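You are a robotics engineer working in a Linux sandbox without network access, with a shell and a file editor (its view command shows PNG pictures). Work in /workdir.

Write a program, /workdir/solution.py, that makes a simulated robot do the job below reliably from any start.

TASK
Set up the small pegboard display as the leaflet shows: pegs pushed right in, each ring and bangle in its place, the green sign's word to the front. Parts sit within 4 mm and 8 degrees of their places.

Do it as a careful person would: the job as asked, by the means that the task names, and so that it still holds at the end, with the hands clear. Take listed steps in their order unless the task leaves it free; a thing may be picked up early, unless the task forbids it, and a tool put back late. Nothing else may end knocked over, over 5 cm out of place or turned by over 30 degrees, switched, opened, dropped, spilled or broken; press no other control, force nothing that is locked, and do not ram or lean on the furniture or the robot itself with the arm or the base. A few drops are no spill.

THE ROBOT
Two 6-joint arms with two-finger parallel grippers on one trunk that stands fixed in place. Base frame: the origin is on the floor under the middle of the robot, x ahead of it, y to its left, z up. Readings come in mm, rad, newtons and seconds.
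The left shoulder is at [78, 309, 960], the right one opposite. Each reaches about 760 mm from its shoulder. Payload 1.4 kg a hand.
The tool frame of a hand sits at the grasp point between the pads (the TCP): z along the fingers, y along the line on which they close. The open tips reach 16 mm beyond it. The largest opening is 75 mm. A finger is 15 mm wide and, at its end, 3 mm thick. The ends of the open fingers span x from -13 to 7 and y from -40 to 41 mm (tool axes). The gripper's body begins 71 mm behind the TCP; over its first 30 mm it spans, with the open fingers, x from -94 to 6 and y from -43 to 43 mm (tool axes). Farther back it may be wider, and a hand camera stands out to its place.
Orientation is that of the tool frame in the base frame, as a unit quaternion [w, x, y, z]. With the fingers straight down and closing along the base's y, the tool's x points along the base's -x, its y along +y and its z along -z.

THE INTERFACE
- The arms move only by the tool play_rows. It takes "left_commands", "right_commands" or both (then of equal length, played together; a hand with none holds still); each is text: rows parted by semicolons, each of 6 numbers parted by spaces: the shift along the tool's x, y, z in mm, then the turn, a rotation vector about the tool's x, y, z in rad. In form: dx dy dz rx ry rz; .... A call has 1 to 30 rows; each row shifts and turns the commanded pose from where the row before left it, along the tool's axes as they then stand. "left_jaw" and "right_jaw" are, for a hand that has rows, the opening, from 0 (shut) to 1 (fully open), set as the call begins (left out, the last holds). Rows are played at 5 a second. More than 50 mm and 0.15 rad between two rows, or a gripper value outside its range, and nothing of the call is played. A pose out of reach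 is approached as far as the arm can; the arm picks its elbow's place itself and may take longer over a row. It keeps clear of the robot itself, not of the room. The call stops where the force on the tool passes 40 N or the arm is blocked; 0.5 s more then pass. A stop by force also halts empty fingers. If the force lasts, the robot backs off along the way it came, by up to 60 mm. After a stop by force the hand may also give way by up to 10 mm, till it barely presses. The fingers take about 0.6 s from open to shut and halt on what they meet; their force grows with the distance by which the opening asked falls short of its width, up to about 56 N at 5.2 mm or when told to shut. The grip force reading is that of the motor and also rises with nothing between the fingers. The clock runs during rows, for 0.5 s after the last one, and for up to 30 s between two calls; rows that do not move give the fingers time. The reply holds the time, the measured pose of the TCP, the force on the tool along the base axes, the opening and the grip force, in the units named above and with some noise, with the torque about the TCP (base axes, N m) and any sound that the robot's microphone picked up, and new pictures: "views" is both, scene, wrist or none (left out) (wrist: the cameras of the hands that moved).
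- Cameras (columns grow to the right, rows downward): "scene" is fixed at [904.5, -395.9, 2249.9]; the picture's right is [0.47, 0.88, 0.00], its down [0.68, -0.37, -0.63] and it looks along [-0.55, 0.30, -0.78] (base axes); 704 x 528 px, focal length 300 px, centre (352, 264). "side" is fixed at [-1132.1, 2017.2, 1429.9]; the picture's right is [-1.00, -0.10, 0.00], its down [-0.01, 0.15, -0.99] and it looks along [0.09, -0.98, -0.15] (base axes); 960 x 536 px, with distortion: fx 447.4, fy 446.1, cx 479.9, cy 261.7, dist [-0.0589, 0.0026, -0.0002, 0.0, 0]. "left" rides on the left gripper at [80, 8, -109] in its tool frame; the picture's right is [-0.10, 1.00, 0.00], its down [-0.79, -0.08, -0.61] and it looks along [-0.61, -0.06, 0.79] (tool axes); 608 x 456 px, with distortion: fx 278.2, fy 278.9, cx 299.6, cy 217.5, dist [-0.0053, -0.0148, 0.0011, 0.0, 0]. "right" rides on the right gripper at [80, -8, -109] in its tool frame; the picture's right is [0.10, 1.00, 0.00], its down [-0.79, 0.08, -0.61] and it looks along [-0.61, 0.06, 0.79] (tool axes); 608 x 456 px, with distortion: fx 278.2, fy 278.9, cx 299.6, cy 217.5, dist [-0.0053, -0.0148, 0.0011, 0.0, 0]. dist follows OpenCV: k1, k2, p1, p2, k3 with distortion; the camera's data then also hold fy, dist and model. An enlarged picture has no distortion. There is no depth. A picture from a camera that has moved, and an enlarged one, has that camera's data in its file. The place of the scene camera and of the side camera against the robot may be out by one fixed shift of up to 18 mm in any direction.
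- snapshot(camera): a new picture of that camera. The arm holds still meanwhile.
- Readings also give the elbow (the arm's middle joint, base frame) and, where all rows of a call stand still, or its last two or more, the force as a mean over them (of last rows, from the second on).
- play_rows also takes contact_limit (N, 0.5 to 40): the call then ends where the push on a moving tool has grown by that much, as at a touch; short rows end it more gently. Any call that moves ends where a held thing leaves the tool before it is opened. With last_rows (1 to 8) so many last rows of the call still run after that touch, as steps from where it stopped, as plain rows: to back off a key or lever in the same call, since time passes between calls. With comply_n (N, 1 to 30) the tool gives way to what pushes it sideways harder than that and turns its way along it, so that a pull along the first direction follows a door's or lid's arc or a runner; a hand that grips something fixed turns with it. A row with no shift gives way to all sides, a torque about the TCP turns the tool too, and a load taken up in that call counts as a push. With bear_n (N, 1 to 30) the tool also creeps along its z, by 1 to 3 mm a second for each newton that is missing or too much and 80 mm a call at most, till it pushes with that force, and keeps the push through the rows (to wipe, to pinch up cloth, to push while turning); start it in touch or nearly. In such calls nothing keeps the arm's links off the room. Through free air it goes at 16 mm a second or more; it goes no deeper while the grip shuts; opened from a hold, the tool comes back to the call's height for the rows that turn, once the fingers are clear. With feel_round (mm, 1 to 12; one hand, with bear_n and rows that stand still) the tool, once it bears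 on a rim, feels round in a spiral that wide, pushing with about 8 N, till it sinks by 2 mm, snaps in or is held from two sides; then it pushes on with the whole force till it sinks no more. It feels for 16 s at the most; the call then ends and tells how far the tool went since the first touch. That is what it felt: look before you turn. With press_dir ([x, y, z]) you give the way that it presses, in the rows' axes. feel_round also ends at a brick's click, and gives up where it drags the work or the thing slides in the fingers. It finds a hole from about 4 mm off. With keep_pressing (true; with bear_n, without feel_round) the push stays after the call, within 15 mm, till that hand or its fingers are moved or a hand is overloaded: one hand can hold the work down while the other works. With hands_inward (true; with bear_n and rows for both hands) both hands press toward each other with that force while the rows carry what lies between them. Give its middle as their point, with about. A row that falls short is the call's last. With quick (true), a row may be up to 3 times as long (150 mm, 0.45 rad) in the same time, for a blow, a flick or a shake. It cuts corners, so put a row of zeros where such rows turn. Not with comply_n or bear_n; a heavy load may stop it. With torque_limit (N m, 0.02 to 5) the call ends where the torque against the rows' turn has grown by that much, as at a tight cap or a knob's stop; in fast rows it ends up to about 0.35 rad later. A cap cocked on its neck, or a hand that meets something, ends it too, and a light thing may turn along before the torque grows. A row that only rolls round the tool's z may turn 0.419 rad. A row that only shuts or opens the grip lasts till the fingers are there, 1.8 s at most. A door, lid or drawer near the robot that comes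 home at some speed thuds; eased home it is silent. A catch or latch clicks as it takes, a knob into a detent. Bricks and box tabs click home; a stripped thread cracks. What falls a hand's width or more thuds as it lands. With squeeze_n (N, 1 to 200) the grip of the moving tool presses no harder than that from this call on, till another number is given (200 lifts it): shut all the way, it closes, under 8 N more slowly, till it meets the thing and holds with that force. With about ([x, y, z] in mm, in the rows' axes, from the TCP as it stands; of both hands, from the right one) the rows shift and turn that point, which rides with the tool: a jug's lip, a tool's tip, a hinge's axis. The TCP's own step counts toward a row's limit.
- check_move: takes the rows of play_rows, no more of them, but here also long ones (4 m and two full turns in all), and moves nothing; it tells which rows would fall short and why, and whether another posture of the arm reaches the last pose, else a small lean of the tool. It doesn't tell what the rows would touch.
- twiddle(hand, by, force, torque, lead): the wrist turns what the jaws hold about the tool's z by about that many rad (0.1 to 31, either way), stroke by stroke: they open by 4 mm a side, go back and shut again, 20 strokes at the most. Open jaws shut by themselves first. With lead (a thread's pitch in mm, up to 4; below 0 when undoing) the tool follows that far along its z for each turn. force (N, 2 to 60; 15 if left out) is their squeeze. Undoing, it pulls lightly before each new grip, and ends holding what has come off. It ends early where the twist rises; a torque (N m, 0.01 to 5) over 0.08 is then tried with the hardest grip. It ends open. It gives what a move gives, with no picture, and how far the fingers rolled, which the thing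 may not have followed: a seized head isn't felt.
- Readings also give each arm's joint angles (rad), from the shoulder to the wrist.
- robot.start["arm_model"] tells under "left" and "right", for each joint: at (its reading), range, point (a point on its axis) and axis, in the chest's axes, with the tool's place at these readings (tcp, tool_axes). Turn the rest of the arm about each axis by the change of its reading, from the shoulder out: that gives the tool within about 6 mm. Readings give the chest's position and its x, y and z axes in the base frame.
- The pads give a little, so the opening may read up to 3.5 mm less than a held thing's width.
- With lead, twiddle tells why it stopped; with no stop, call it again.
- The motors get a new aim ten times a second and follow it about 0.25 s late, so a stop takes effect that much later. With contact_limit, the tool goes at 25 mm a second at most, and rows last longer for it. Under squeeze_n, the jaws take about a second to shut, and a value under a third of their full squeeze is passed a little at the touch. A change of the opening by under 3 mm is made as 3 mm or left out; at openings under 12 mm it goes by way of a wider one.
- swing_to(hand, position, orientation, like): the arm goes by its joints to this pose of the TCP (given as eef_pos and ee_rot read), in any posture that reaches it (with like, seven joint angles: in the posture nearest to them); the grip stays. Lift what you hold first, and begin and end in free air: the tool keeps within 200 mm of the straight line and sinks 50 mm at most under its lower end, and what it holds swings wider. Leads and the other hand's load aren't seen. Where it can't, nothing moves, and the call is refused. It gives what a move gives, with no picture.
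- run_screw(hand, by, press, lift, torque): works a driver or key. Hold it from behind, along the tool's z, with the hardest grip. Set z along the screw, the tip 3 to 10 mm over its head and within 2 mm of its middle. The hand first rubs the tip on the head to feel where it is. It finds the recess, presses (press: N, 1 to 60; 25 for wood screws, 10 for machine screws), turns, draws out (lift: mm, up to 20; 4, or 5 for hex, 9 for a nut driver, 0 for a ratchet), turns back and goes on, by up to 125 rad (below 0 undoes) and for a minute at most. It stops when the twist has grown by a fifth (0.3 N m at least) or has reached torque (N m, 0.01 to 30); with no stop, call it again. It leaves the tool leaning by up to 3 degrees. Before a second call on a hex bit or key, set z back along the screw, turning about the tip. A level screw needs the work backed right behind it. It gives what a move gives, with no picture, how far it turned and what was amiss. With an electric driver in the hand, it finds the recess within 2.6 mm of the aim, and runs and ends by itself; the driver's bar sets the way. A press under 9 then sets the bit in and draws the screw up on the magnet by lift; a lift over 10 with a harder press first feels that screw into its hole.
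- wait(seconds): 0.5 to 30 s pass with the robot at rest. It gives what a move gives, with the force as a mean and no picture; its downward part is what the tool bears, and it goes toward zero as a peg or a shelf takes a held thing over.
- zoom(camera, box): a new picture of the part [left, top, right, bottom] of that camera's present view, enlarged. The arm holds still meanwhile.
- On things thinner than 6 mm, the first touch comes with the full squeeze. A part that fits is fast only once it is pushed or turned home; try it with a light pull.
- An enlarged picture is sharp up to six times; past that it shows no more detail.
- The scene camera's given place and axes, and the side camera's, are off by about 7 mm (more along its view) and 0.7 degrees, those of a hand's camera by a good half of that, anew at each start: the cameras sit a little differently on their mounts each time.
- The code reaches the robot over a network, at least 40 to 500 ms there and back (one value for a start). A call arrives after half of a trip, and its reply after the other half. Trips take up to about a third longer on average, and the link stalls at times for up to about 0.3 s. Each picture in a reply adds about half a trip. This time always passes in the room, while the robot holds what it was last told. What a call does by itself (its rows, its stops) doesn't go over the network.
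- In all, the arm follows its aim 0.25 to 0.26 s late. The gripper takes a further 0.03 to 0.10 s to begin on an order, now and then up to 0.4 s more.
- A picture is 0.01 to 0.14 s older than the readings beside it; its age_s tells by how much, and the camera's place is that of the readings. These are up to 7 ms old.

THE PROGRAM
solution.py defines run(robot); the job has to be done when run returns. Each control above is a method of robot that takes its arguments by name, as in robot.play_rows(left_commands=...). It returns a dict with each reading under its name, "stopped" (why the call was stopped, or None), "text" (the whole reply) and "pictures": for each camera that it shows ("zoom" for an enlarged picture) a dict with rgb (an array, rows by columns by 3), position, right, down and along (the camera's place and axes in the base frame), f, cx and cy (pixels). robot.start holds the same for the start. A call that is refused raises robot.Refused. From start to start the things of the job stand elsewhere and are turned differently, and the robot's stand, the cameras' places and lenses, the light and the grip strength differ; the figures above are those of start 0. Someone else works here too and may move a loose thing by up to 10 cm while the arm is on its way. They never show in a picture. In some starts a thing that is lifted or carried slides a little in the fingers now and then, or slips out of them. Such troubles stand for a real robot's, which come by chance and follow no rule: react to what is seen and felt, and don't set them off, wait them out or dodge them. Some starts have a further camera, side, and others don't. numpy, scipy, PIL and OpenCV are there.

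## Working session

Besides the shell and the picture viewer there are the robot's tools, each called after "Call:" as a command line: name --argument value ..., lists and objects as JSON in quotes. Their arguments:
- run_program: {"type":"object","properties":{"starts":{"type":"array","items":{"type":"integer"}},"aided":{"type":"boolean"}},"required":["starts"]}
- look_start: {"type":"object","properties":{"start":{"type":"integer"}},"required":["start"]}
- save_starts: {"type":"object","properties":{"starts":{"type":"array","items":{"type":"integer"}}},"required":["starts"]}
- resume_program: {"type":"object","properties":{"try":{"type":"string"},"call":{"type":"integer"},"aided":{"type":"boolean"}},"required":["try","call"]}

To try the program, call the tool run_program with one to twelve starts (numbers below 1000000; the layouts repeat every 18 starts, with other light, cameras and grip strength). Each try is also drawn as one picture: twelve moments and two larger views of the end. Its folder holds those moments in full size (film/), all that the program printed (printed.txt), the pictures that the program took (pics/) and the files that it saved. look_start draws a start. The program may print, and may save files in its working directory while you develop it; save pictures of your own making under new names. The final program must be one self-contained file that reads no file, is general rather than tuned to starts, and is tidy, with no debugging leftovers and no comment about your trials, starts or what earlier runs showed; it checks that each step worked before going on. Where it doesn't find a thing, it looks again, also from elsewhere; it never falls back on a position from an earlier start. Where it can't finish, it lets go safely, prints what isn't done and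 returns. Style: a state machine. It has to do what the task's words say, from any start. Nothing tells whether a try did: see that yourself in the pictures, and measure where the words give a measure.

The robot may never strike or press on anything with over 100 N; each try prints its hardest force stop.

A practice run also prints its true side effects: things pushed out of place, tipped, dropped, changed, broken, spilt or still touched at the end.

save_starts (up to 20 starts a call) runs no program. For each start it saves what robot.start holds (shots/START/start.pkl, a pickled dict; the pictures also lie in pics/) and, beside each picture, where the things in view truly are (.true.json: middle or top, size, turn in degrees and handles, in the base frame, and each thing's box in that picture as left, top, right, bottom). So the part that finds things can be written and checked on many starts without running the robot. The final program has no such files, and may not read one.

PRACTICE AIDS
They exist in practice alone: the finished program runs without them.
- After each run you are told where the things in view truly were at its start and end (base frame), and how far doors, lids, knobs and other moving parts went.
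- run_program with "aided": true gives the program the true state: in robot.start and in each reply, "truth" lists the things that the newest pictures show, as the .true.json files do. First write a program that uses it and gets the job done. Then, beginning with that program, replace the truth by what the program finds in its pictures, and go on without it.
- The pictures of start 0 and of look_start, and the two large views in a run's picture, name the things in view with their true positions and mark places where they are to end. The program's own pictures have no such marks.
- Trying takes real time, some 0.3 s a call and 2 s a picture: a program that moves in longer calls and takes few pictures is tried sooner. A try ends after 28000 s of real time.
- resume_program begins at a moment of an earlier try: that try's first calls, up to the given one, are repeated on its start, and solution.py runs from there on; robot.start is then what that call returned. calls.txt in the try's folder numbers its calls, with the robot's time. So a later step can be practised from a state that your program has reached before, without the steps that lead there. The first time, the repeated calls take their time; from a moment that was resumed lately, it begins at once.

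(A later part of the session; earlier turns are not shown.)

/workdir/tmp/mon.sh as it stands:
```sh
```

```bash
cd /workdir; wc -l dev/*.py; ps aux | grep -E 'mon.sh|python' | head
```

```text
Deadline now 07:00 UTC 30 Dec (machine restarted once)
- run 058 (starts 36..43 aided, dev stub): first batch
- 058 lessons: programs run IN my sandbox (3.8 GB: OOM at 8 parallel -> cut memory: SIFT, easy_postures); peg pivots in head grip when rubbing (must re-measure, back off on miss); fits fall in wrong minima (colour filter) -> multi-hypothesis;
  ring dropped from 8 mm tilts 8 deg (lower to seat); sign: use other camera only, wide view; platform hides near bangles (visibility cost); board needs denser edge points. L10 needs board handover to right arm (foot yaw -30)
   299 dev/act.py
   215 dev/cal.py
   579 dev/core.py
   125 dev/dbg.py
   190 dev/find.py
   506 dev/job.py
   553 dev/plan.py
    25 dev/rec.py
   234 dev/see.py
    39 dev/tmplook.py
    17 dev/tmpsurvey.py
    38 dev/tmpx.py
  2820 total
agent     1500  0.2  0.0   5392  2396 ?        S    01:42   0:08 bash tmp/mon.sh
agent    20950  0.0  0.0   4324  2680 ?        S    02:28   0:00 grep -E mon.sh|python
```

```bash
cd /workdir; cat dev/core.py | head -420
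```

```text
import cv2
import numpy as np
from scipy.optimize import least_squares
from scipy.spatial.transform import Rotation

TABLE = 740.0
UP = np.array([0.0, 0.0, 1.0])
CORNERS = np.array([(x, y, z) for x in (-1, 1) for y in (-1, 1) for z in (-1, 1)], float)


# ---------------------------------------------------------------- geometry

def pose(R=None, p=None):
    T = np.eye(4)
    if R is not None:
        T[:3, :3] = R
    if p is not None:
        T[:3, 3] = p
    return T


def shift(x=0.0, y=0.0, z=0.0):
    return pose(p=[x, y, z])


def rot(vector):
    return cv2.Rodrigues(np.asarray(vector, float))[0]


def log(R):
    return Rotation.from_matrix(R).as_rotvec()


def turn(axis, degrees):
    return pose(rot(np.eye(3)["xyz".index(axis)] * np.radians(degrees)))


def inv(T):
    return np.linalg.inv(T)


def apply(T, points):
    return np.asarray(points, float) @ T[:3, :3].T + T[:3, 3]


def moved(T, by):
    """The pose T shifted along the base axes."""
    return pose(p=by) @ T


def unit(v):
    return v / np.maximum(np.linalg.norm(v, axis=-1, keepdims=True), 1e-9)


def wrap(angle):
    return (angle + np.pi) % (2 * np.pi) - np.pi


def yaw_of(T):
    return np.degrees(np.arctan2(T[1, 0], T[0, 0]))


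def angle_between(a, b):
    return np.degrees(np.arccos(np.clip(unit(a) @ unit(b), -1, 1)))


def hand(heading, pitch, roll=0.0):
    """Tool orientation: fingers leaning by pitch from straight down toward the heading."""
    return turn("z", heading) @ turn("y", 180 - pitch) @ turn("z", roll)


def between(A, B, step=4.0, angle=0.03):
    """Poses on the straight way from A (left out) to B."""
    w, d = log(A[:3, :3].T @ B[:3, :3]), B[:3, 3] - A[:3, 3]
    n = max(1, int(np.ceil(max(np.linalg.norm(d) / step, np.linalg.norm(w) / angle))))
    return [pose(A[:3, :3] @ rot(w * k / n), A[:3, 3] + d * k / n) for k in range(1, n + 1)]


# ---------------------------------------------------------------- kinematics

JOINTS = [0, 1, 3, 4, 5, 6]
LOW = np.array([-2.5, -1.535, 0.30, -1.535, 0.035, -2.059])
HIGH = np.array([2.5, 2.059, 3.054, 1.535, 3.106, 2.059])
SHOULDER, UPPER, FOREARM, CRANK, WRIST, REACH, OFFSET = 20.0, 264.0, 252.2, 0.2402, 74.0, 166.4, 44.0


def chain(base, q):
    """Joint points, joint axes and tool pose for joint angles q (..., 6) of an arm with this base pose."""
    q = np.asarray(q, float)
    c, s = np.cos(q[..., :1]), np.sin(q[..., :1])
    out, side = np.concatenate([c, s, 0 * c], -1), np.concatenate([-s, c, 0 * c], -1)

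    def lean(a):
        return out * np.sin(a)[..., None] + UP * np.cos(a)[..., None]

    a = q[..., 1] + q[..., 2] + q[..., 3]
    shoulder = SHOULDER * out
    elbow = shoulder + UPPER * lean(q[..., 1])
    knuckle = elbow + FOREARM * lean(q[..., 1] + q[..., 2] - CRANK)
    z1, x1 = lean(a), lean(a + np.pi / 2)
    wrist = knuckle + WRIST * z1
    c, s = np.sin(q[..., 4:5]), -np.cos(q[..., 4:5])
    y1, z = side * c + z1 * s, z1 * c - side * s
    c, s = np.cos(q[..., 5:]), np.sin(q[..., 5:])
    x, y = x1 * c + y1 * s, y1 * c - x1 * s
    T = np.zeros(q.shape[:-1] + (4, 4))
    T[..., :3, :] = np.stack([x, y, z, wrist + REACH * z + OFFSET * x], -1)
    T[..., 3, 3] = 1
    points = np.stack([0 * out, shoulder, elbow, knuckle, wrist, wrist], -2)
    return apply(base, points), np.stack([UP + 0 * out, side, side, side, x1, z], -2) @ base[:3, :3].T, base @ T


def forward(base, q):
    return chain(base, q)[2]


def jacobian(base, q, point=None):
    points, axes, T = chain(base, q)
    point = T[:3, 3] if point is None else point
    return np.vstack([np.cross(axes, point - points).T, axes.T])


def inverse(base, T):
    """Joint angles for tool poses T (..., 4, 4); out of reach they break the elbow's limit."""
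    T = inv(base) @ T
    x, z = T[..., :3, 0], T[..., :3, 2]
    w = T[..., :3, 3] - REACH * z - OFFSET * x
    q0 = np.arctan2(w[..., 1], w[..., 0])
    out = np.stack([np.cos(q0), np.sin(q0), 0 * q0], -1)
    side = np.cross(UP, out)
    b = np.arcsin(np.clip(-(z * side).sum(-1), -1, 1))
    a = np.arctan2((z * out).sum(-1), z[..., 2])
    z1 = out * np.sin(a)[..., None] + UP * np.cos(a)[..., None]
    y1 = side * np.cos(b)[..., None] + z1 * np.sin(b)[..., None]
    q5 = np.arctan2((x * y1).sum(-1), (x * np.cross(side, z1)).sum(-1))
    k = w - WRIST * z1
    r, h = (k * out).sum(-1) - SHOULDER, k[..., 2]
    bend = np.arccos(np.clip((r * r + h * h - UPPER ** 2 - FOREARM ** 2) / (2 * UPPER * FOREARM), -1, 1))
    q1 = np.arctan2(r, h) - np.arctan2(FOREARM * np.sin(bend), UPPER + FOREARM * np.cos(bend))
    return np.stack([q0, q1, bend + CRANK, wrap(a - q1 - bend - CRANK), b + np.pi / 2, q5], -1)


def slack(q):
    """Distance in rad from the nearest joint limit; the stretched elbow counts as one."""
    return np.minimum(q - LOW - [0, 0, 0.15, 0, 0.1, 0], HIGH - q - [0, 0, 0, 0, 0.1, 0]).min(-1)


def gravity(base, q):
    """Torque (N m) of the arm's own weight on each joint."""
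    points, axes, T = chain(base, q)
    tool = T[..., :3, 3] - 30 * T[..., :3, 0] - 100 * T[..., :3, 2]
    middles = [(points[..., i, :] + points[..., i + 1, :]) / 2 for i in range(1, 5)] + [tool]
    torque = np.zeros(np.shape(q))
    for last, (mass, middle) in enumerate(zip((1.2, 1.0, 0.45, 0.4, 0.7), middles), 1):
        arm = np.cross(middle[..., None, :] - points, -9.81e-3 * mass * UP)
        torque += (arm * axes).sum(-1) * (np.arange(6) <= last)
    return torque


# ---------------------------------------------------------------- collision model

FIN = np.array([(-3, 12, 4), (2, 12, 4), (-8, 3, 5), (1, 3, 5), (-14, -9, 6), (0, -9, 6), (-22, -22, 7),
                (-2, -22, 7), (-32, -37, 9), (-3, -37, 9), (-50, -53, 11), (-27, -55, 11), (-5, -55, 11),
                (-82, -67, 12), (-62, -65, 12)], float)
PALM = np.array([(x, y, -82, 13) for x in (-82, -58, -32, -7) for y in (-31, 0, 31)]
                + [(-44, 0, -115, 32), (-44, 0, -150, 32), (-44, 0, -180, 32), (-82, 0, -102, 15),
                   (20, 0, -105, 13), (55, 0, -115, 13), (96, 0, -126, 24)], float)


def hand_balls(gap):
    """Spheres (x, y, z, radius) in the tool frame that stand for the gripper and its camera."""
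    fins = [np.c_[FIN[:, 0], s * (gap / 2 + FIN[:, 2] * 0.9 - 2), FIN[:, 1:]] for s in (-1, 1)]
    return np.vstack(fins + [PALM])


def arm_balls(base, q, balls):
    """Centres (..., n, 3) and radii of the arm's spheres together with the tool's spheres."""
    points, axes, T = chain(base, q)
    shoulder, elbow, knuckle, wrist = (points[..., i, :] for i in (1, 2, 3, 4))
    links = ([shoulder + (elbow - shoulder) * t for t in (0.1, 0.4, 0.7, 1.0)]
             + [elbow + (knuckle - elbow) * t for t in (0.25, 0.5, 0.75, 1.0)]
             + [wrist - 62 * axes[..., 4, :], (wrist + knuckle) / 2 - 45 * axes[..., 4, :]])
    tool = np.einsum("...ij,nj->...ni", T[..., :3, :3], balls[:, :3]) + T[..., None, :3, 3]
    return np.concatenate([np.stack(links, -2), tool], -2), np.r_[[45] * 4, [40] * 4, 42, 30, balls[:, 3]]


class Box:
    """A solid box, given by the pose of its middle and its half size."""

    def __init__(self, T, half):
        self.pose, self.half = T, np.array(half, float)
        span = np.abs(T[:3, :3]) @ self.half
        self.low, self.high = T[:3, 3] - span, T[:3, 3] + span

    def beyond(self, local):
        return np.abs(local) - self.half

    def distance(self, points):
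        d = self.beyond((points - self.pose[:3, 3]) @ self.pose[:3, :3])
        return np.linalg.norm(np.maximum(d, 0), axis=-1) + np.minimum(d.max(-1), 0)

    def balls(self, radius):
        """Spheres that fill the solid."""
        radius = min(radius, max(self.half))
        ticks = [np.linspace(-1, 1, int(np.ceil(max(h - radius, 0) * 1.6 / radius)) + 1) * max(h - radius, 0)
                 for h in self.half]
        grid = apply(self.pose, np.stack(np.meshgrid(*ticks), -1).reshape(-1, 3))
        return np.c_[grid, np.full(len(grid), radius)][self.distance(grid) < 0]

    def hides(self, eye, points):
        """Which points have the box between them and the eye."""
        start = apply(inv(self.pose), eye)
        way = apply(inv(self.pose), points) - start
        way = np.where(np.abs(way) < 1e-9, 1e-9, way)
        a, b = (-self.half - start) / way, (self.half - start) / way
        enter, leave = np.minimum(a, b).max(1), np.maximum(a, b).min(1)
        return (enter < leave) & (leave > 0) & (enter < 0.995)


class Can(Box):
    """A solid cylinder about z."""

    def beyond(self, local):
        return np.stack([np.hypot(local[..., 0], local[..., 1]), np.abs(local[..., 2])], -1) - self.half[1:]


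def distances(centres, radii, solids):
    """Least distance of spheres (..., n) from each of the solids (..., k); far ones count as 30 mm away."""
    flat = centres.reshape(-1, len(radii), 3)
    low, high = flat.min(0) - radii[:, None] - 30, flat.max(0) + radii[:, None] + 30
    found = np.full(centres.shape[:-2] + (len(solids),), 30.0)
    for k, solid in enumerate(solids):
        near = np.all((solid.high > low) & (solid.low < high), 1)
        if near.any():
            found[..., k] = (solid.distance(centres[..., near, :]) - radii[near]).min(-1)
    return found


def least_distance(centres, radii, solids):
    return distances(centres, radii, solids).min(-1, initial=30.0)


TRUNK = [Box(shift(0, 0, 830), (162, 520, 28)), Box(shift(-60, 0, 1200), (55, 70, 330)),
         Box(shift(60, 300, 900), (50, 50, 65)), Box(shift(60, -300, 900), (50, 50, 65))]


# ---------------------------------------------------------------- one arm

class Trouble(Exception):
    """A step could not be done as planned."""


BAND = np.array([3.0, 12.5, 6.0, 11.0, 7.5, 5.5]) / 1000
STIFFNESS = np.array([80.0, 80.0, 80.0, 10.0, 10.0, 10.0])
SWEEP = np.array([1.0, 1.0, 1.0, 0.7, 0.5, 0.3])


class Arm:
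    """One arm. Poses given to it and taken from it are true ones: readings plus the calibrated errors."""

    def __init__(self, robot, name):
        self.robot, self.name = robot, name
        self.sign = 1 if name == "left" else -1
        self.base = self.stand = shift(60.0, 300.0 * self.sign, round(robot.start["chest position"][2]))
        self.offset, self.play, self.flex = np.zeros(6), np.zeros(6), np.zeros(6)
        self.bias, self.way = np.zeros(6), np.zeros(6)
        self.other, self.read, self.grey = None, None, np.zeros(3)
        self.load, self.forces, self.routes, self.synchronous = np.zeros((0, 4)), {}, 0, True
        self.update(robot.start)
        self.command = forward(self.stand, self.read)
        picture = robot.start["pictures"][name]
        self.mount = inv(self.command) @ camera_pose(picture)

    def update(self, reply):
        q = np.array(reply[self.name + "_joint angles"])[JOINTS]
        if self.name == "left":
            q = q * [-1, 1, 1, 1, -1, -1] + [0, 0, 0, 0, np.pi, 0]
        w, x, y, z = reply[self.name + "_ee_rot"]
        T = forward(self.stand, q)
        miss = np.r_[reply[self.name + "_eef_pos"] - T[:3, 3],
                     log(Rotation.from_quat([x, y, z, w]).as_matrix() @ T[:3, :3].T)]
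        weight = np.array([10, 10, 10, 1500, 1500, 1500.0])
        rows = np.vstack([jacobian(self.stand, q) * weight[:, None], np.eye(6) * 2500])
        q = q + np.linalg.lstsq(rows, np.r_[miss * weight, np.zeros(6)], rcond=None)[0]
        if self.read is not None:
            self.way = np.clip(self.way + (q - self.read) / 0.003, -1, 1)
        self.read = q
        self.gap = reply[self.name + "_finger_gap"]
        self.force = np.array(reply.get(self.name + "_mean force", reply[self.name + "_force"]))

    def effort(self, q):
        """Joint torques (N m) for the forces that the tool is to exert: (point of the tool, force) by name."""
        points, axes, T = chain(self.base, q)
        torque = np.zeros(np.shape(q))
        for point, force in self.forces.values():
            torque += (np.cross((T[..., :3, :3] @ point + T[..., :3, 3])[..., None, :] - points, force) * axes).sum(-1)
        return torque / 1000

    def strain(self, q, way, effort=None):
        """The side of its backlash that each joint lies on, and the torque on it."""
        torque = gravity(self.base, q) - (self.effort(q) if effort is None else effort)
        return np.clip(torque / [0.1, 0.1, 0.1, 0.03, 0.03, 0.03] - way, -1, 1), torque

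    def error(self, q, way, effort=None):
        side, torque = self.strain(q, way, effort)
        return self.offset + self.play * side + self.flex * torque

    def aim(self, read):
        """The command under which the joints stay at these readings."""
        return read + self.bias + self.effort(read) / STIFFNESS

    @property
    def lag(self):
        """How far the command lies beyond what holds the joints where they are."""
        return inverse(self.stand, self.command) - self.aim(self.read)

    @property
    def q(self):
        return self.read + self.error(self.read, self.way)

    @property
    def pose(self):
        return forward(self.base, self.q)

    def to_read(self, q, way=0.0):
        return q - self.error(q, way)

    def solve(self, T):
        return inverse(self.base, T)

    def room(self, q):
        """How far true joint angles q are from the limits, which hold for the readings."""
        return slack(self.to_read(q))

    def clearances(self, q, solids, gap=None, load=None):
        """Distances (mm) of the arm and what it holds from the table, the trunk, its own shoulder and each solid."""
        balls = hand_balls(self.gap if gap is None else gap)
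        centres, radii = arm_balls(self.base, q, np.vstack([balls, self.load if load is None else load]))
        table, others = (centres[..., 2] - radii).min(-1) - TABLE + 3, distances(centres, radii, solids)
        centres, radii = arm_balls(self.stand, self.to_read(q), balls)
        own = np.linalg.norm(centres[..., 10:, None, :] - centres[..., None, :2, :], axis=-1) - radii[10:, None] - radii[:2]
        robot = [table, least_distance(centres[..., 4:, :], radii[4:] + 14 * (radii[4:] > 35), TRUNK), own.min((-1, -2))]
        return np.concatenate([np.stack(robot, -1), others], -1)

    def clearance(self, q, solids, gap=None, load=None):
        return self.clearances(q, solids, gap, load).min(-1)

    def apart(self, q, gap=None, load=None, other=None):
        """Least distance from the other arm."""
        load = self.load if load is None else load
        mine, r = arm_balls(self.base, q, np.vstack([hand_balls(self.gap if gap is None else gap), load]))
        o = self.other
        theirs, s = arm_balls(o.base, o.q if other is None else other, np.vstack([hand_balls(o.gap), o.load]))
        square = (mine ** 2).sum(-1)[..., None] + (theirs ** 2).sum(-1) - 2 * mine @ theirs.T
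        return (np.sqrt(np.maximum(square, 0)) - r[:, None] - s).min((-1, -2))

    def route(self, goal, solids, margin=18.0, upright=None):
        """A free way through joint space to the goal, as a list of corners."""
        start = self.q

        def free(q):
            return np.c_[self.clearances(q, solids), self.apart(q) - 15]

        ends = np.array([start, goal])
        near = free(ends) - 2
        if upright is not None:
            least_upright = min(0.9, (forward(self.base, ends)[:, 2, :3] @ upright).min() - 0.05)

        def advance(a, b):
            """The farthest free point on the straight way from a to b."""
            line = np.linspace(a, b, int(np.abs(b - a).max() / 0.025) + 2)
            for first in range(1, len(line), 24):
                q = line[first:first + 24]
                need = np.minimum(margin, (near + 60 * np.abs(q[:, None] - ends).max(-1, keepdims=True)).min(1))
                barred = np.any(free(q) < need, 1)
                if upright is not None:
                    barred |= forward(self.base, q)[:, 2, :3] @ upright < least_upright
                if barred.any():
                    return line[max(first + barred.argmax() - 3, 0)]
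            return b

        def grow(tree, aim):
            way = min(tree, key=lambda w: np.linalg.norm((w[-1] - aim) * SWEEP))
            tree.append(way + [advance(way[-1], aim)])
            return tree[-1]

        def shortened(way):
            """Leaves out the corners that are not needed."""
            if len(way) < 3:
                return way
            k = next(k for k in range(len(way) - 1, 0, -1) if k == 1 or advance(way[0], way[k]) is way[k])
            return way[:1] + shortened(way[k:])

        if advance(start, goal) is goal:
            return [goal]
        random = np.random.default_rng(self.routes)
        trees, self.routes = [[[start]], [[goal]]], self.routes + 1
        for spread in np.geomspace(0.15, 1.0, 24):
            vias = start + (goal - start) * random.uniform(0, 1, (60, 1)) + random.normal(0, spread, (60, 6))
            shifted = np.tile(forward(self.base, ends), (30, 1, 1))
            shifted[:, :3, 3] += random.normal((-50, 0, 120), 150, (60, 3)) * (spread + 0.15)
            vias = random.permutation(np.vstack([vias, self.solve(shifted)]))
            vias = vias[(self.room(vias) > 0.05) & (free(vias).min(1) > margin + 2)]
            for k, via in enumerate(vias[:30]):
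                out = grow(trees[k % 2], via)
                back = grow(trees[1 - k % 2], out[-1])
                if back[-1] is out[-1]:
                    way = (out + back[-2::-1])[::1 - 2 * (k % 2)]
                    halves = [q for a, b in zip(way, way[1:]) for q in (a, (a + b) / 2)]
                    return shortened(halves + [goal])[1:]
            margin = max(margin - 0.5, 10.0)
        raise Trouble("no free way for the %s arm" % self.name)

    def rows(self, commands):
        """Text rows that take the commanded pose through the given commanded joint angles."""
        text, self.played = [], [self.command]
        for T in forward(self.stand, np.clip(commands, LOW + 0.004, HIGH - 0.004)):
            step = inv(self.command) @ T
            row = np.r_[step[:3, 3].round(3), log(step[:3, :3]).round(6)]
            self.command = self.command @ pose(rot(row[3:]), row[:3])
```

```bash
cd /workdir; pkill -f tmp/mon.sh; sed -n 420,600p dev/core.py; cat dev/cal.py
```

```text
            self.command = self.command @ pose(rot(row[3:]), row[:3])
            self.played.append(self.command)
            text.append(" ".join("%.6f" % v for v in row))
        return "; ".join(text)

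    def spaced(self, commands, step, angle=0.12):
        """Commanded joint angles, evenly spaced so that no row is longer than the step."""
        path = [inverse(self.stand, self.command)]
        for q in commands:
            path += list(np.linspace(path[-1], q, int(np.abs(q - path[-1]).max() / 0.01) + 2)[1:])
        path = np.array(path)
        T = forward(self.stand, path)
        travel = np.linalg.norm(np.diff(T[:, :3, 3], axis=0), axis=1) / step
        swing = np.linalg.norm(np.diff(T[:, :3, :3], axis=0), axis=(1, 2)) / np.sqrt(2) / angle
        length = np.r_[0, np.cumsum(np.maximum(np.maximum(travel, swing), np.abs(np.diff(path, axis=0)).max(1) / 0.15))]
        n = max(1, int(np.ceil(length[-1])))
        ticks = np.arange(1, n + 1, dtype=float)
        if n > 2:
            ticks = np.r_[0.4, ticks[:-1], n - 0.5, n - 0.15, n]
        return np.stack([np.interp(ticks * length[-1] / n, length, path[:, j]) for j in range(6)], -1)

    def send(self, commands, **options):
        """Plays commanded joint angles; tells whether all of them ran."""
        if "jaw" in options:
            options[self.name + "_jaw"] = float(np.clip(options.pop("jaw") / 75.0, 0, 1))
        for first in range(0, len(commands), 30):
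            options[self.name + "_commands"] = self.rows(commands[first:first + 30])
            try:
                reply = self.robot.play_rows(**options)
            except self.robot.Refused as refusal:
                self.command = self.played[0]
                raise Trouble("the %s arm refuses: %s" % (self.name, refusal))
            if not self.take(reply):
                return False
        return True

    def take(self, reply):
        self.update(reply)
        self.other.update(reply)
        self.reply = reply
        if reply["stopped"] or "reach" in reply["text"]:
            self.command, self.synchronous = forward(self.stand, self.read), False
            return False
        return True

    def synchronise(self):
        """After a stop the robot's commanded pose is known only roughly; this sets it to the one that is noted."""
        x, y, z, w = Rotation.from_matrix(self.command[:3, :3]).as_quat()
        try:
            reply = self.robot.swing_to(hand=self.name, position=self.command[:3, 3].tolist(), orientation=[w, x, y, z],
                                        like=self.reply[self.name + "_joint angles"])
        except self.robot.Refused:
            return
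        self.synchronous = self.take(reply)

    def lead(self, path):
        """Commands for true joint angles: each joint is led by its friction in the way that it goes."""
        way, last, commands = self.way.copy(), self.q, []
        for q in path:
            way = np.clip(way + (q - last) / 0.003, -1, 1)
            last = q
            commands.append(self.aim(self.to_read(q, way)) + BAND * way)
        return commands, way

    def follow(self, path, step=35.0, learn=0.5, **options):
        """Moves through true joint angles; tells whether it got to the end without a stop."""
        dense = [self.q]
        for q in path:
            dense += list(np.linspace(dense[-1], q, int(np.abs(q - dense[-1]).max() / 0.03) + 2)[1:])
        commands, way = self.lead(dense[1:])
        before = self.read
        if not self.send(self.spaced(commands, step), **options):
            return False
        sure = (np.abs(way) == 1) & (np.abs(self.read - before) > 0.01)
        self.bias += np.where(sure, learn * (self.lag - BAND * way), 0)
        self.way = np.where(sure, way, self.way)
        return True

    def line(self, goal, step=20.0, **options):
        """Moves the tool straight to a pose."""
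        path = self.solve(np.array(between(self.pose, goal, 8.0, 0.05)))
        if self.room(path).min() < min(-0.02, self.room(self.q) - 0.02):
            raise Trouble("the %s arm does not reach" % self.name)
        return self.follow(path, step, **options)

    def go(self, goal, solids, step=40.0, **options):
        """Moves by a free way to a pose or to true joint angles."""
        goal = self.solve(goal) if np.ndim(goal) == 2 else np.asarray(goal, float)
        if self.room(goal) < -0.02:
            raise Trouble("the %s arm does not reach" % self.name)
        self.escape(solids)
        if not self.follow(self.route(goal, solids, **options), step) or self.short_of(forward(self.base, goal)):
            raise Trouble("the %s arm was held up on its way" % self.name)
        if not self.synchronous and self.clearance(self.q, solids) > 15:
            self.synchronise()

    def short_of(self, goal):
        return np.linalg.norm(self.pose[:3, 3] - goal[:3, 3]) > 28

    def escape(self, solids):
        """Steps straight away from what the arm is touching or nearly touching."""
        for _ in range(4):
            T = self.pose
            ways = unit(np.array([UP, -T[:3, 2], UP - T[:3, 2], (-1, 0, 0), (-1, 0, 1), (0, 1, 1), (0, -1, 1), (1, 0, 1)]))
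            q = self.solve(np.array([[moved(T, d * way) for d in (0, 5, 10, 16)] for way in ways]))
            free = np.minimum(self.clearance(q, solids), 12) - 100 * (self.room(q) < min(0, self.room(self.q)) - 0.01)
            k = int(free.sum(1).argmax())
            if free[k, 0] > 3 or free[k, -1] < free[k, 0] + 2 or not self.line(moved(T, 16 * ways[k]), 8.0):
                return

    def rest(self, rows=0, **options):
        """Takes the lead off all joints, so that friction holds the arm where it is, and waits for some rows."""
        return self.send(list(self.spaced([self.aim(self.read)], 10.0)) + [self.aim(self.read)] * rows, **options)

    def settle(self, goal, point=(0, 0, 0), tolerance=0.7, lever=40.0, weights=None, tries=14):
        """Nudges single joints until a point of the tool is where the goal pose has it."""
        scale = np.diag([1, 1, 1, lever, lever, lever])
        if weights is not None:
            scale[:3, :3] = weights
        extra, misses = np.full(6, -0.002), []
        for _ in range(tries):
            T = self.pose
            here = apply(T, point)
            miss = scale @ np.r_[apply(goal, point) - here, log(goal[:3, :3] @ T[:3, :3].T)]
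            misses.append(np.linalg.norm(miss))
            if misses[-1] < tolerance or (len(misses) > 4 and min(misses[-4:]) > max(0.8 * misses[-5], 2.0)):
                break
            rows = scale @ jacobian(self.base, self.q, here)
            choices = []
            for mask in SUBSETS:
                step = np.zeros(6)
                step[mask] = np.linalg.lstsq(rows[:, mask], miss, rcond=None)[0]
                noise = (0.0012 * np.linalg.norm(rows[:, mask])) ** 2
                choices.append((np.sum((miss - rows @ step) ** 2) + 0.5 * noise + 1e3 * step @ step, step))
            step = min(choices, key=lambda c: c[0])[1]
            way, before = np.sign(step), self.read
            backlash = self.error(before, np.where(way == 0, self.way, way)) - self.error(before, self.way)
            command = self.aim(before + step - backlash) + way * (BAND + extra)
            if not self.send(self.spaced([command], 10.0)):
                return np.inf
            went = (self.read - before) * way
            short = np.abs(step - backlash) - went
            extra += np.where(way != 0, np.clip(np.where(went < 0.0005, 0.002, 0.5 * short), -0.002, 0.003), 0)
            self.bias += np.where((way != 0) & (went > 0.001), 0.25 * (self.lag - BAND * way), 0)
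        else:
            T = self.pose
            miss = scale @ np.r_[apply(goal, point) - apply(T, point), log(goal[:3, :3] @ T[:3, :3].T)]
        return np.linalg.norm(miss)

    def grip(self, gap, squeeze=200, rows=5):
        """Sets the fingers while the arm stands still."""
        self.rest(rows, jaw=gap, squeeze_n=squeeze)


SUBSETS = [np.array([bool(n >> j & 1) for j in range(6)]) for n in range(1, 64)]


def camera_pose(picture):
    axes = np.array([picture["right"], picture["down"], picture["along"]]).T
    return pose(Rotation.from_matrix(axes).as_matrix(), picture["position"])
from core import *
#BEGIN


# ---------------------------------------------------------------- pictures

class View:
    """A picture of a hand camera with the arm's state at that moment."""

    def __init__(self, arm, picture):
        self.arm, self.read, self.way, self.gap = arm, arm.read, arm.way, arm.gap
        self.effort = arm.effort(arm.read)
        self.rgb = np.ascontiguousarray(picture["rgb"][..., :3])
        self.size = np.array(self.rgb.shape[1::-1])
        self.f = np.array([picture["f"], picture.get("fy", picture["f"])])
        self.centre = np.array([picture["cx"], picture["cy"]])
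        self.dist = np.array(picture.get("dist", np.zeros(5)), float)
        self.wobble, self.blurs = np.zeros(6), {}
        self.place()
        self.open = self.free()

    def blurred(self, sigma):
        sigma = max(round(sigma * 2) / 2, 0.5)
        if sigma not in self.blurs:
            self.blurs = {sigma: cv2.GaussianBlur(self.rgb.astype(np.float32), (0, 0), sigma)}
        return self.blurs[sigma]

    def place(self):
        self.q = self.read + self.arm.error(self.read, self.way, self.effort) + self.wobble
        self.tool = forward(self.arm.base, self.q)
        self.pose = self.tool @ self.arm.mount
        self.eye = self.pose[:3, 3]

    def project(self, points):
        """Pixels of points in the base frame; points behind the camera land far outside."""
        local = (np.asarray(points) - self.eye) @ self.pose[:3, :3]
        x = local[..., :2] / np.maximum(local[..., 2:], 1e-3)
        r = np.minimum((x ** 2).sum(-1, keepdims=True), 2.5)
        k1, k2, p1, p2, _ = self.dist
        cross = 2 * x[..., :1] * x[..., 1:]
        x = x * (1 + k1 * r + k2 * r * r) + cross * [p1, p2] + (r + 2 * np.minimum(x * x, 2.5)) * [p2, p1]
        return x * self.f + self.centre

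    def normalised(self, pixels):
        K = np.array([[self.f[0], 0, self.centre[0]], [0, self.f[1], self.centre[1]], [0, 0, 1]])
        return cv2.undistortPoints(np.reshape(pixels, (-1, 1, 2)).astype(float), K, self.dist)[:, 0]

    def rays(self, pixels):
        return unit(np.c_[self.normalised(pixels), np.ones(len(pixels))] @ self.pose[:3, :3].T)

    def on_plane(self, pixels, z):
        rays = self.rays(pixels)
        return self.eye + rays * ((z - self.eye[2]) / np.minimum(rays[:, 2], -1e-3))[:, None]

    def free(self, margin=(3, 1.5, 3)):
        """Mask of the pixels that the own gripper leaves free, with a margin (mm) along the tool's axes."""
        mask = np.full(self.rgb.shape[:2], 255, np.uint8)
        half = self.gap / 2
        tip = [(6, 0, 16), (6, 3.5, 16), (-7, 0, 16), (-7, 3.5, 16)]
        neck = [(6, 0, -10), (6, 8, -10), (-21, 0, -10), (-21, 6, -10)]
        waist = [(6, 0, -34), (6, 14, -34), (-40, 0, -34), (-40, 10, -34)]
        root = [(6, 0, -52), (6, 22, -52), (-63, 0, -52), (-63, 18, -52), (6, 28, -71), (-94, 0, -60), (-94, 28, -71)]
        solids = [[(x, s * (half + y), z) for x, y, z in part] for s in (-1, 1)
                  for part in (tip + neck, neck + waist, waist + root)]
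        solids.append([(x, y, z) for x in (6, -94) for y in (-half - 28, half + 28) for z in (-61, -78)])
        solids.append([(x, y, z) for x in (6, -94) for y in (-45, 45) for z in (-71, -105)])
        solids.append([(x, y, z) for x in (-12, -94) for y in (-34, 34) for z in (-91, -150)])
        for solid in solids:
            points = apply(self.tool, (np.array(solid)[:, None] + CORNERS * margin).reshape(-1, 3))
            hull = cv2.convexHull(np.clip(self.project(points), -2e4, 2e4).round().astype(np.int32))
            cv2.fillConvexPoly(mask, hull, 0)
        return mask

    def sample(self, image, points, border=0):
        """Values of an image of this view at a grid of points in the base frame."""
        pixels = np.clip(self.project(points), -1e4, 1e4).astype(np.float32)
        return cv2.remap(image, pixels[..., 0], pixels[..., 1], cv2.INTER_LINEAR, borderValue=border)


def ground(x0, x1, y0, y1, step, z):
    x, y = np.meshgrid(np.arange(x0, x1, step), np.arange(y0, y1, step), indexing="ij")
    return np.stack([x, y, np.full(x.shape, float(z))], -1)


# ---------------------------------------------------------------- self-calibration

def features(view):
    """SIFT points of the picture as it looks from straight above: normalised pixels, descriptors, places."""
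    grid = ground(100, 1100, -700, 700, 1.0, TABLE + 15)
    image = view.sample(cv2.cvtColor(view.rgb, cv2.COLOR_RGB2GRAY), grid)
    steep = (view.eye[2] - TABLE) / np.linalg.norm(grid - view.eye, axis=-1) > 0.42
    mask = cv2.erode((view.sample(view.free(9.0), grid) > 250) * steep * np.uint8(255), np.ones((9, 9), np.uint8))
    sift = cv2.SIFT_create(1500, contrastThreshold=0.015, enable_precise_upscale=True)
    keys, descriptors = sift.detectAndCompute(image, mask)
    if len(keys) < 2:
        return np.zeros((0, 2)), np.zeros((0, 128), np.float32), np.zeros((0, 3))
    places = np.array([(100 + k.pt[1], -700 + k.pt[0], TABLE + 15) for k in keys])
    local = apply(inv(view.pose), places)
    return local[:, :2] / local[:, 2:], np.sqrt(descriptors / descriptors.sum(1, keepdims=True)), places


def directions(view, x):
    return unit(np.c_[x, np.ones(len(x))] @ view.pose[:3, :3].T)


def match(views, found, gate):
    """Pairs (view, point, view, point) that look alike and whose rays pass within the gate (rad)."""
    pairs = []
    for i, a in enumerate(views):
        for j, b in enumerate(views[:i]):
            if min(len(found[i][0]), len(found[j][0])) < 2:
                continue
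            ra, rb = directions(a, found[i][0]), directions(b, found[j][0])
            plane = unit(np.cross(a.eye - b.eye, ra))
            likeness = np.where(np.abs(plane @ rb.T) < gate, found[i][1] @ found[j][1].T, 0)
            best, rows = likeness.argmax(1), np.arange(len(ra))
            first, mutual = likeness[rows, best], likeness.argmax(0)[best] == rows
            likeness[rows, best] = 0
            good = mutual & (first > 0.9) & (1 - first < 0.55 * (1 - likeness.max(1)))
            good &= np.linalg.norm(found[i][2] - found[j][2][best], axis=1) < 250
            pairs += [(i, k, j, best[k]) for k in rows[good]]
    return pairs


def chains(pairs):
    """Joins pairs into tracks over several views."""
    track_of = {}
    for i, k, j, m in pairs:
        a, b = track_of.setdefault((i, k), {(i, k)}), track_of.setdefault((j, m), {(j, m)})
        if a is not b and not {v for v, _ in a} & {v for v, _ in b}:
            a |= b
            track_of.update({member: a for member in b})
    return [sorted(t) for t in {id(t): t for t in track_of.values()}.values() if len(t) > 1]


USUAL_PLAY = 0.002
USUAL_FLEX = np.array([0.8, 0.85, 0.4, 3.0, 3.5, 3.0]) / 1000
SPREAD = np.r_[[0.05] * 6, [0.0005] * 6, np.array([0.1, 0.2, 0.3, 0.7, 0.7, 0.7]) / 1000,
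               [3.0, 3.0, 5.0], [0.006] * 3, [4.0] * 3, [0.006] * 2]
WOBBLE = 0.001


def adjust(views, found, tracks, scales, state):
    """Bundle adjustment of both arms' joint errors and camera mounts; returns the points and their misfit."""
    arms = list(state)
    point = np.array([n for n, track in enumerate(tracks) for _ in track])
    seen_by = np.array([i for track in tracks for i, _ in track])
    x = np.array([found[i][0][k] for track in tracks for i, k in track])
    size = len(SPREAD) * len(arms)
    prior = 1 / np.r_[np.tile(SPREAD, len(arms)), np.full(6 * len(views), WOBBLE)] ** 2

    def total(values):
        out = np.zeros((len(tracks),) + values.shape[1:])
        np.add.at(out, point, values)
        return out

    weight = np.ones(len(x))
    for scale in scales:
        poses = np.array([v.pose for v in views])[seen_by]
        R, eye = poses[:, :3, :3], poses[:, :3, 3]
        ray = unit(np.einsum("nij,nj->ni", R, np.c_[x, np.ones(len(x))]))
        across = (np.eye(3) - ray[:, :, None] * ray[:, None, :]) * weight[:, None, None]
        pull = np.diag([0, 0, 1e-5])
        points = np.linalg.solve(total(across) + pull + 1e-9 * np.eye(3),
                                 total(across @ eye[..., None]) + pull @ [[0], [0], [TABLE]])[..., 0]
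        arm = points[point] - eye
        local = np.einsum("nji,nj->ni", R, arm)
        depth = np.maximum(local[:, 2], 50)
        misfit = 278 * (x - local[:, :2] / depth[:, None])
        lens = np.concatenate([np.broadcast_to(np.eye(2), (len(x), 2, 2)), -(local[:, :2] / depth[:, None])[..., None]], 2)
        by_point = 278 / depth[:, None, None] * lens @ R.transpose(0, 2, 1)
        by_view = np.concatenate([-by_point, np.cross(by_point, arm[:, None])], 2)
        sound = (local[:, 2] > 80) & (np.abs(points[point, 2] - TABLE - 120) < 150 + 3 * scale)
        weight = sound / (1 + (misfit ** 2).sum(1) / scale ** 2) ** 2 + 1e-6
        w = (weight * sound / max(0.5, 0.4 * scale) ** 2)[:, None, None]
        own = np.linalg.inv(total(w * by_point.transpose(0, 2, 1) @ by_point) + 1e-6 * np.eye(3))
        mixed = np.zeros((len(tracks), len(views), 6, 3))
        mixed[point, seen_by] = w * by_view.transpose(0, 2, 1) @ by_point
        mixed = mixed.reshape(len(tracks), -1, 3)
        reduced = mixed @ own
        H = -np.tensordot(reduced, mixed, ([0, 2], [0, 2]))
        g = -np.einsum("nij,nj->i", reduced, total((w * by_point * misfit[..., None]).sum(1)))
        A = np.zeros((6 * len(views), len(prior)))
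        for i, view in enumerate(views):
            mine, rows = seen_by == i, slice(6 * i, 6 * i + 6)
            H[rows, rows] += np.einsum("nki,nkj->ij", w[mine] * by_view[mine], by_view[mine])
            g[rows] += np.einsum("nki,nk->i", w[mine] * by_view[mine], misfit[mine])
            J, first = jacobian(view.arm.base, view.q, view.eye), arms.index(view.arm) * len(SPREAD)
            tilt = np.vstack([np.cross(np.eye(3)[:2], view.eye - view.arm.base[:3, 3]).T, np.eye(3, 2)])
            side, torque = view.arm.strain(view.read, view.way, view.effort)
            A[rows, first:first + len(SPREAD)] = np.c_[J, J * side, J * torque,
                                                       np.kron(np.eye(2), view.pose[:3, :3]), np.eye(6, 3), tilt]
            A[rows, size + 6 * i:size + 6 * i + 6] = J
        values = np.concatenate([state[a][0] for a in arms] + [v.wobble for v in views])
        values += np.linalg.solve(A.T @ H @ A + np.diag(prior), A.T @ g - prior * values)
        for a, new in zip(arms, np.split(values[:size], len(arms))):
            state[a][0] = new
            a.offset, a.play, a.flex = new[:6], USUAL_PLAY + new[6:12], USUAL_FLEX + new[12:18]
            a.mount = state[a][1] @ pose(rot(new[21:24]), new[18:21])
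            a.base = a.stand @ pose(rot(np.r_[new[27:], 0]), new[24:27])
        for view, wobble in zip(views, values[size:].reshape(-1, 6)):
            view.wobble = wobble
            view.place()
    good = sound & (np.linalg.norm(misfit, axis=1) < 1.5)
    return points[total(good * 1.0) >= 3], np.bincount(seen_by[good], minlength=len(views))


def calibrate(views):
    """Finds the arms' true kinematics from the survey; returns the points seen and the support of each view."""
    state = {v.arm: [np.zeros(len(SPREAD)), v.arm.mount] for v in views}
    found = [features(v) for v in views]
    pairs = match(views, found, 0.3)
    pairs = pairs[::len(pairs) // 4000 + 1]
    adjust(views, found, [[p[:2], p[2:]] for p in pairs], (60, 40, 25, 15, 10, 6, 4, 3, 2, 2), state)
    return adjust(views, found, chains(match(views, found, 0.012)), (4, 3, 2, 1.5, 1.2, 1, 1, 1), state)
```

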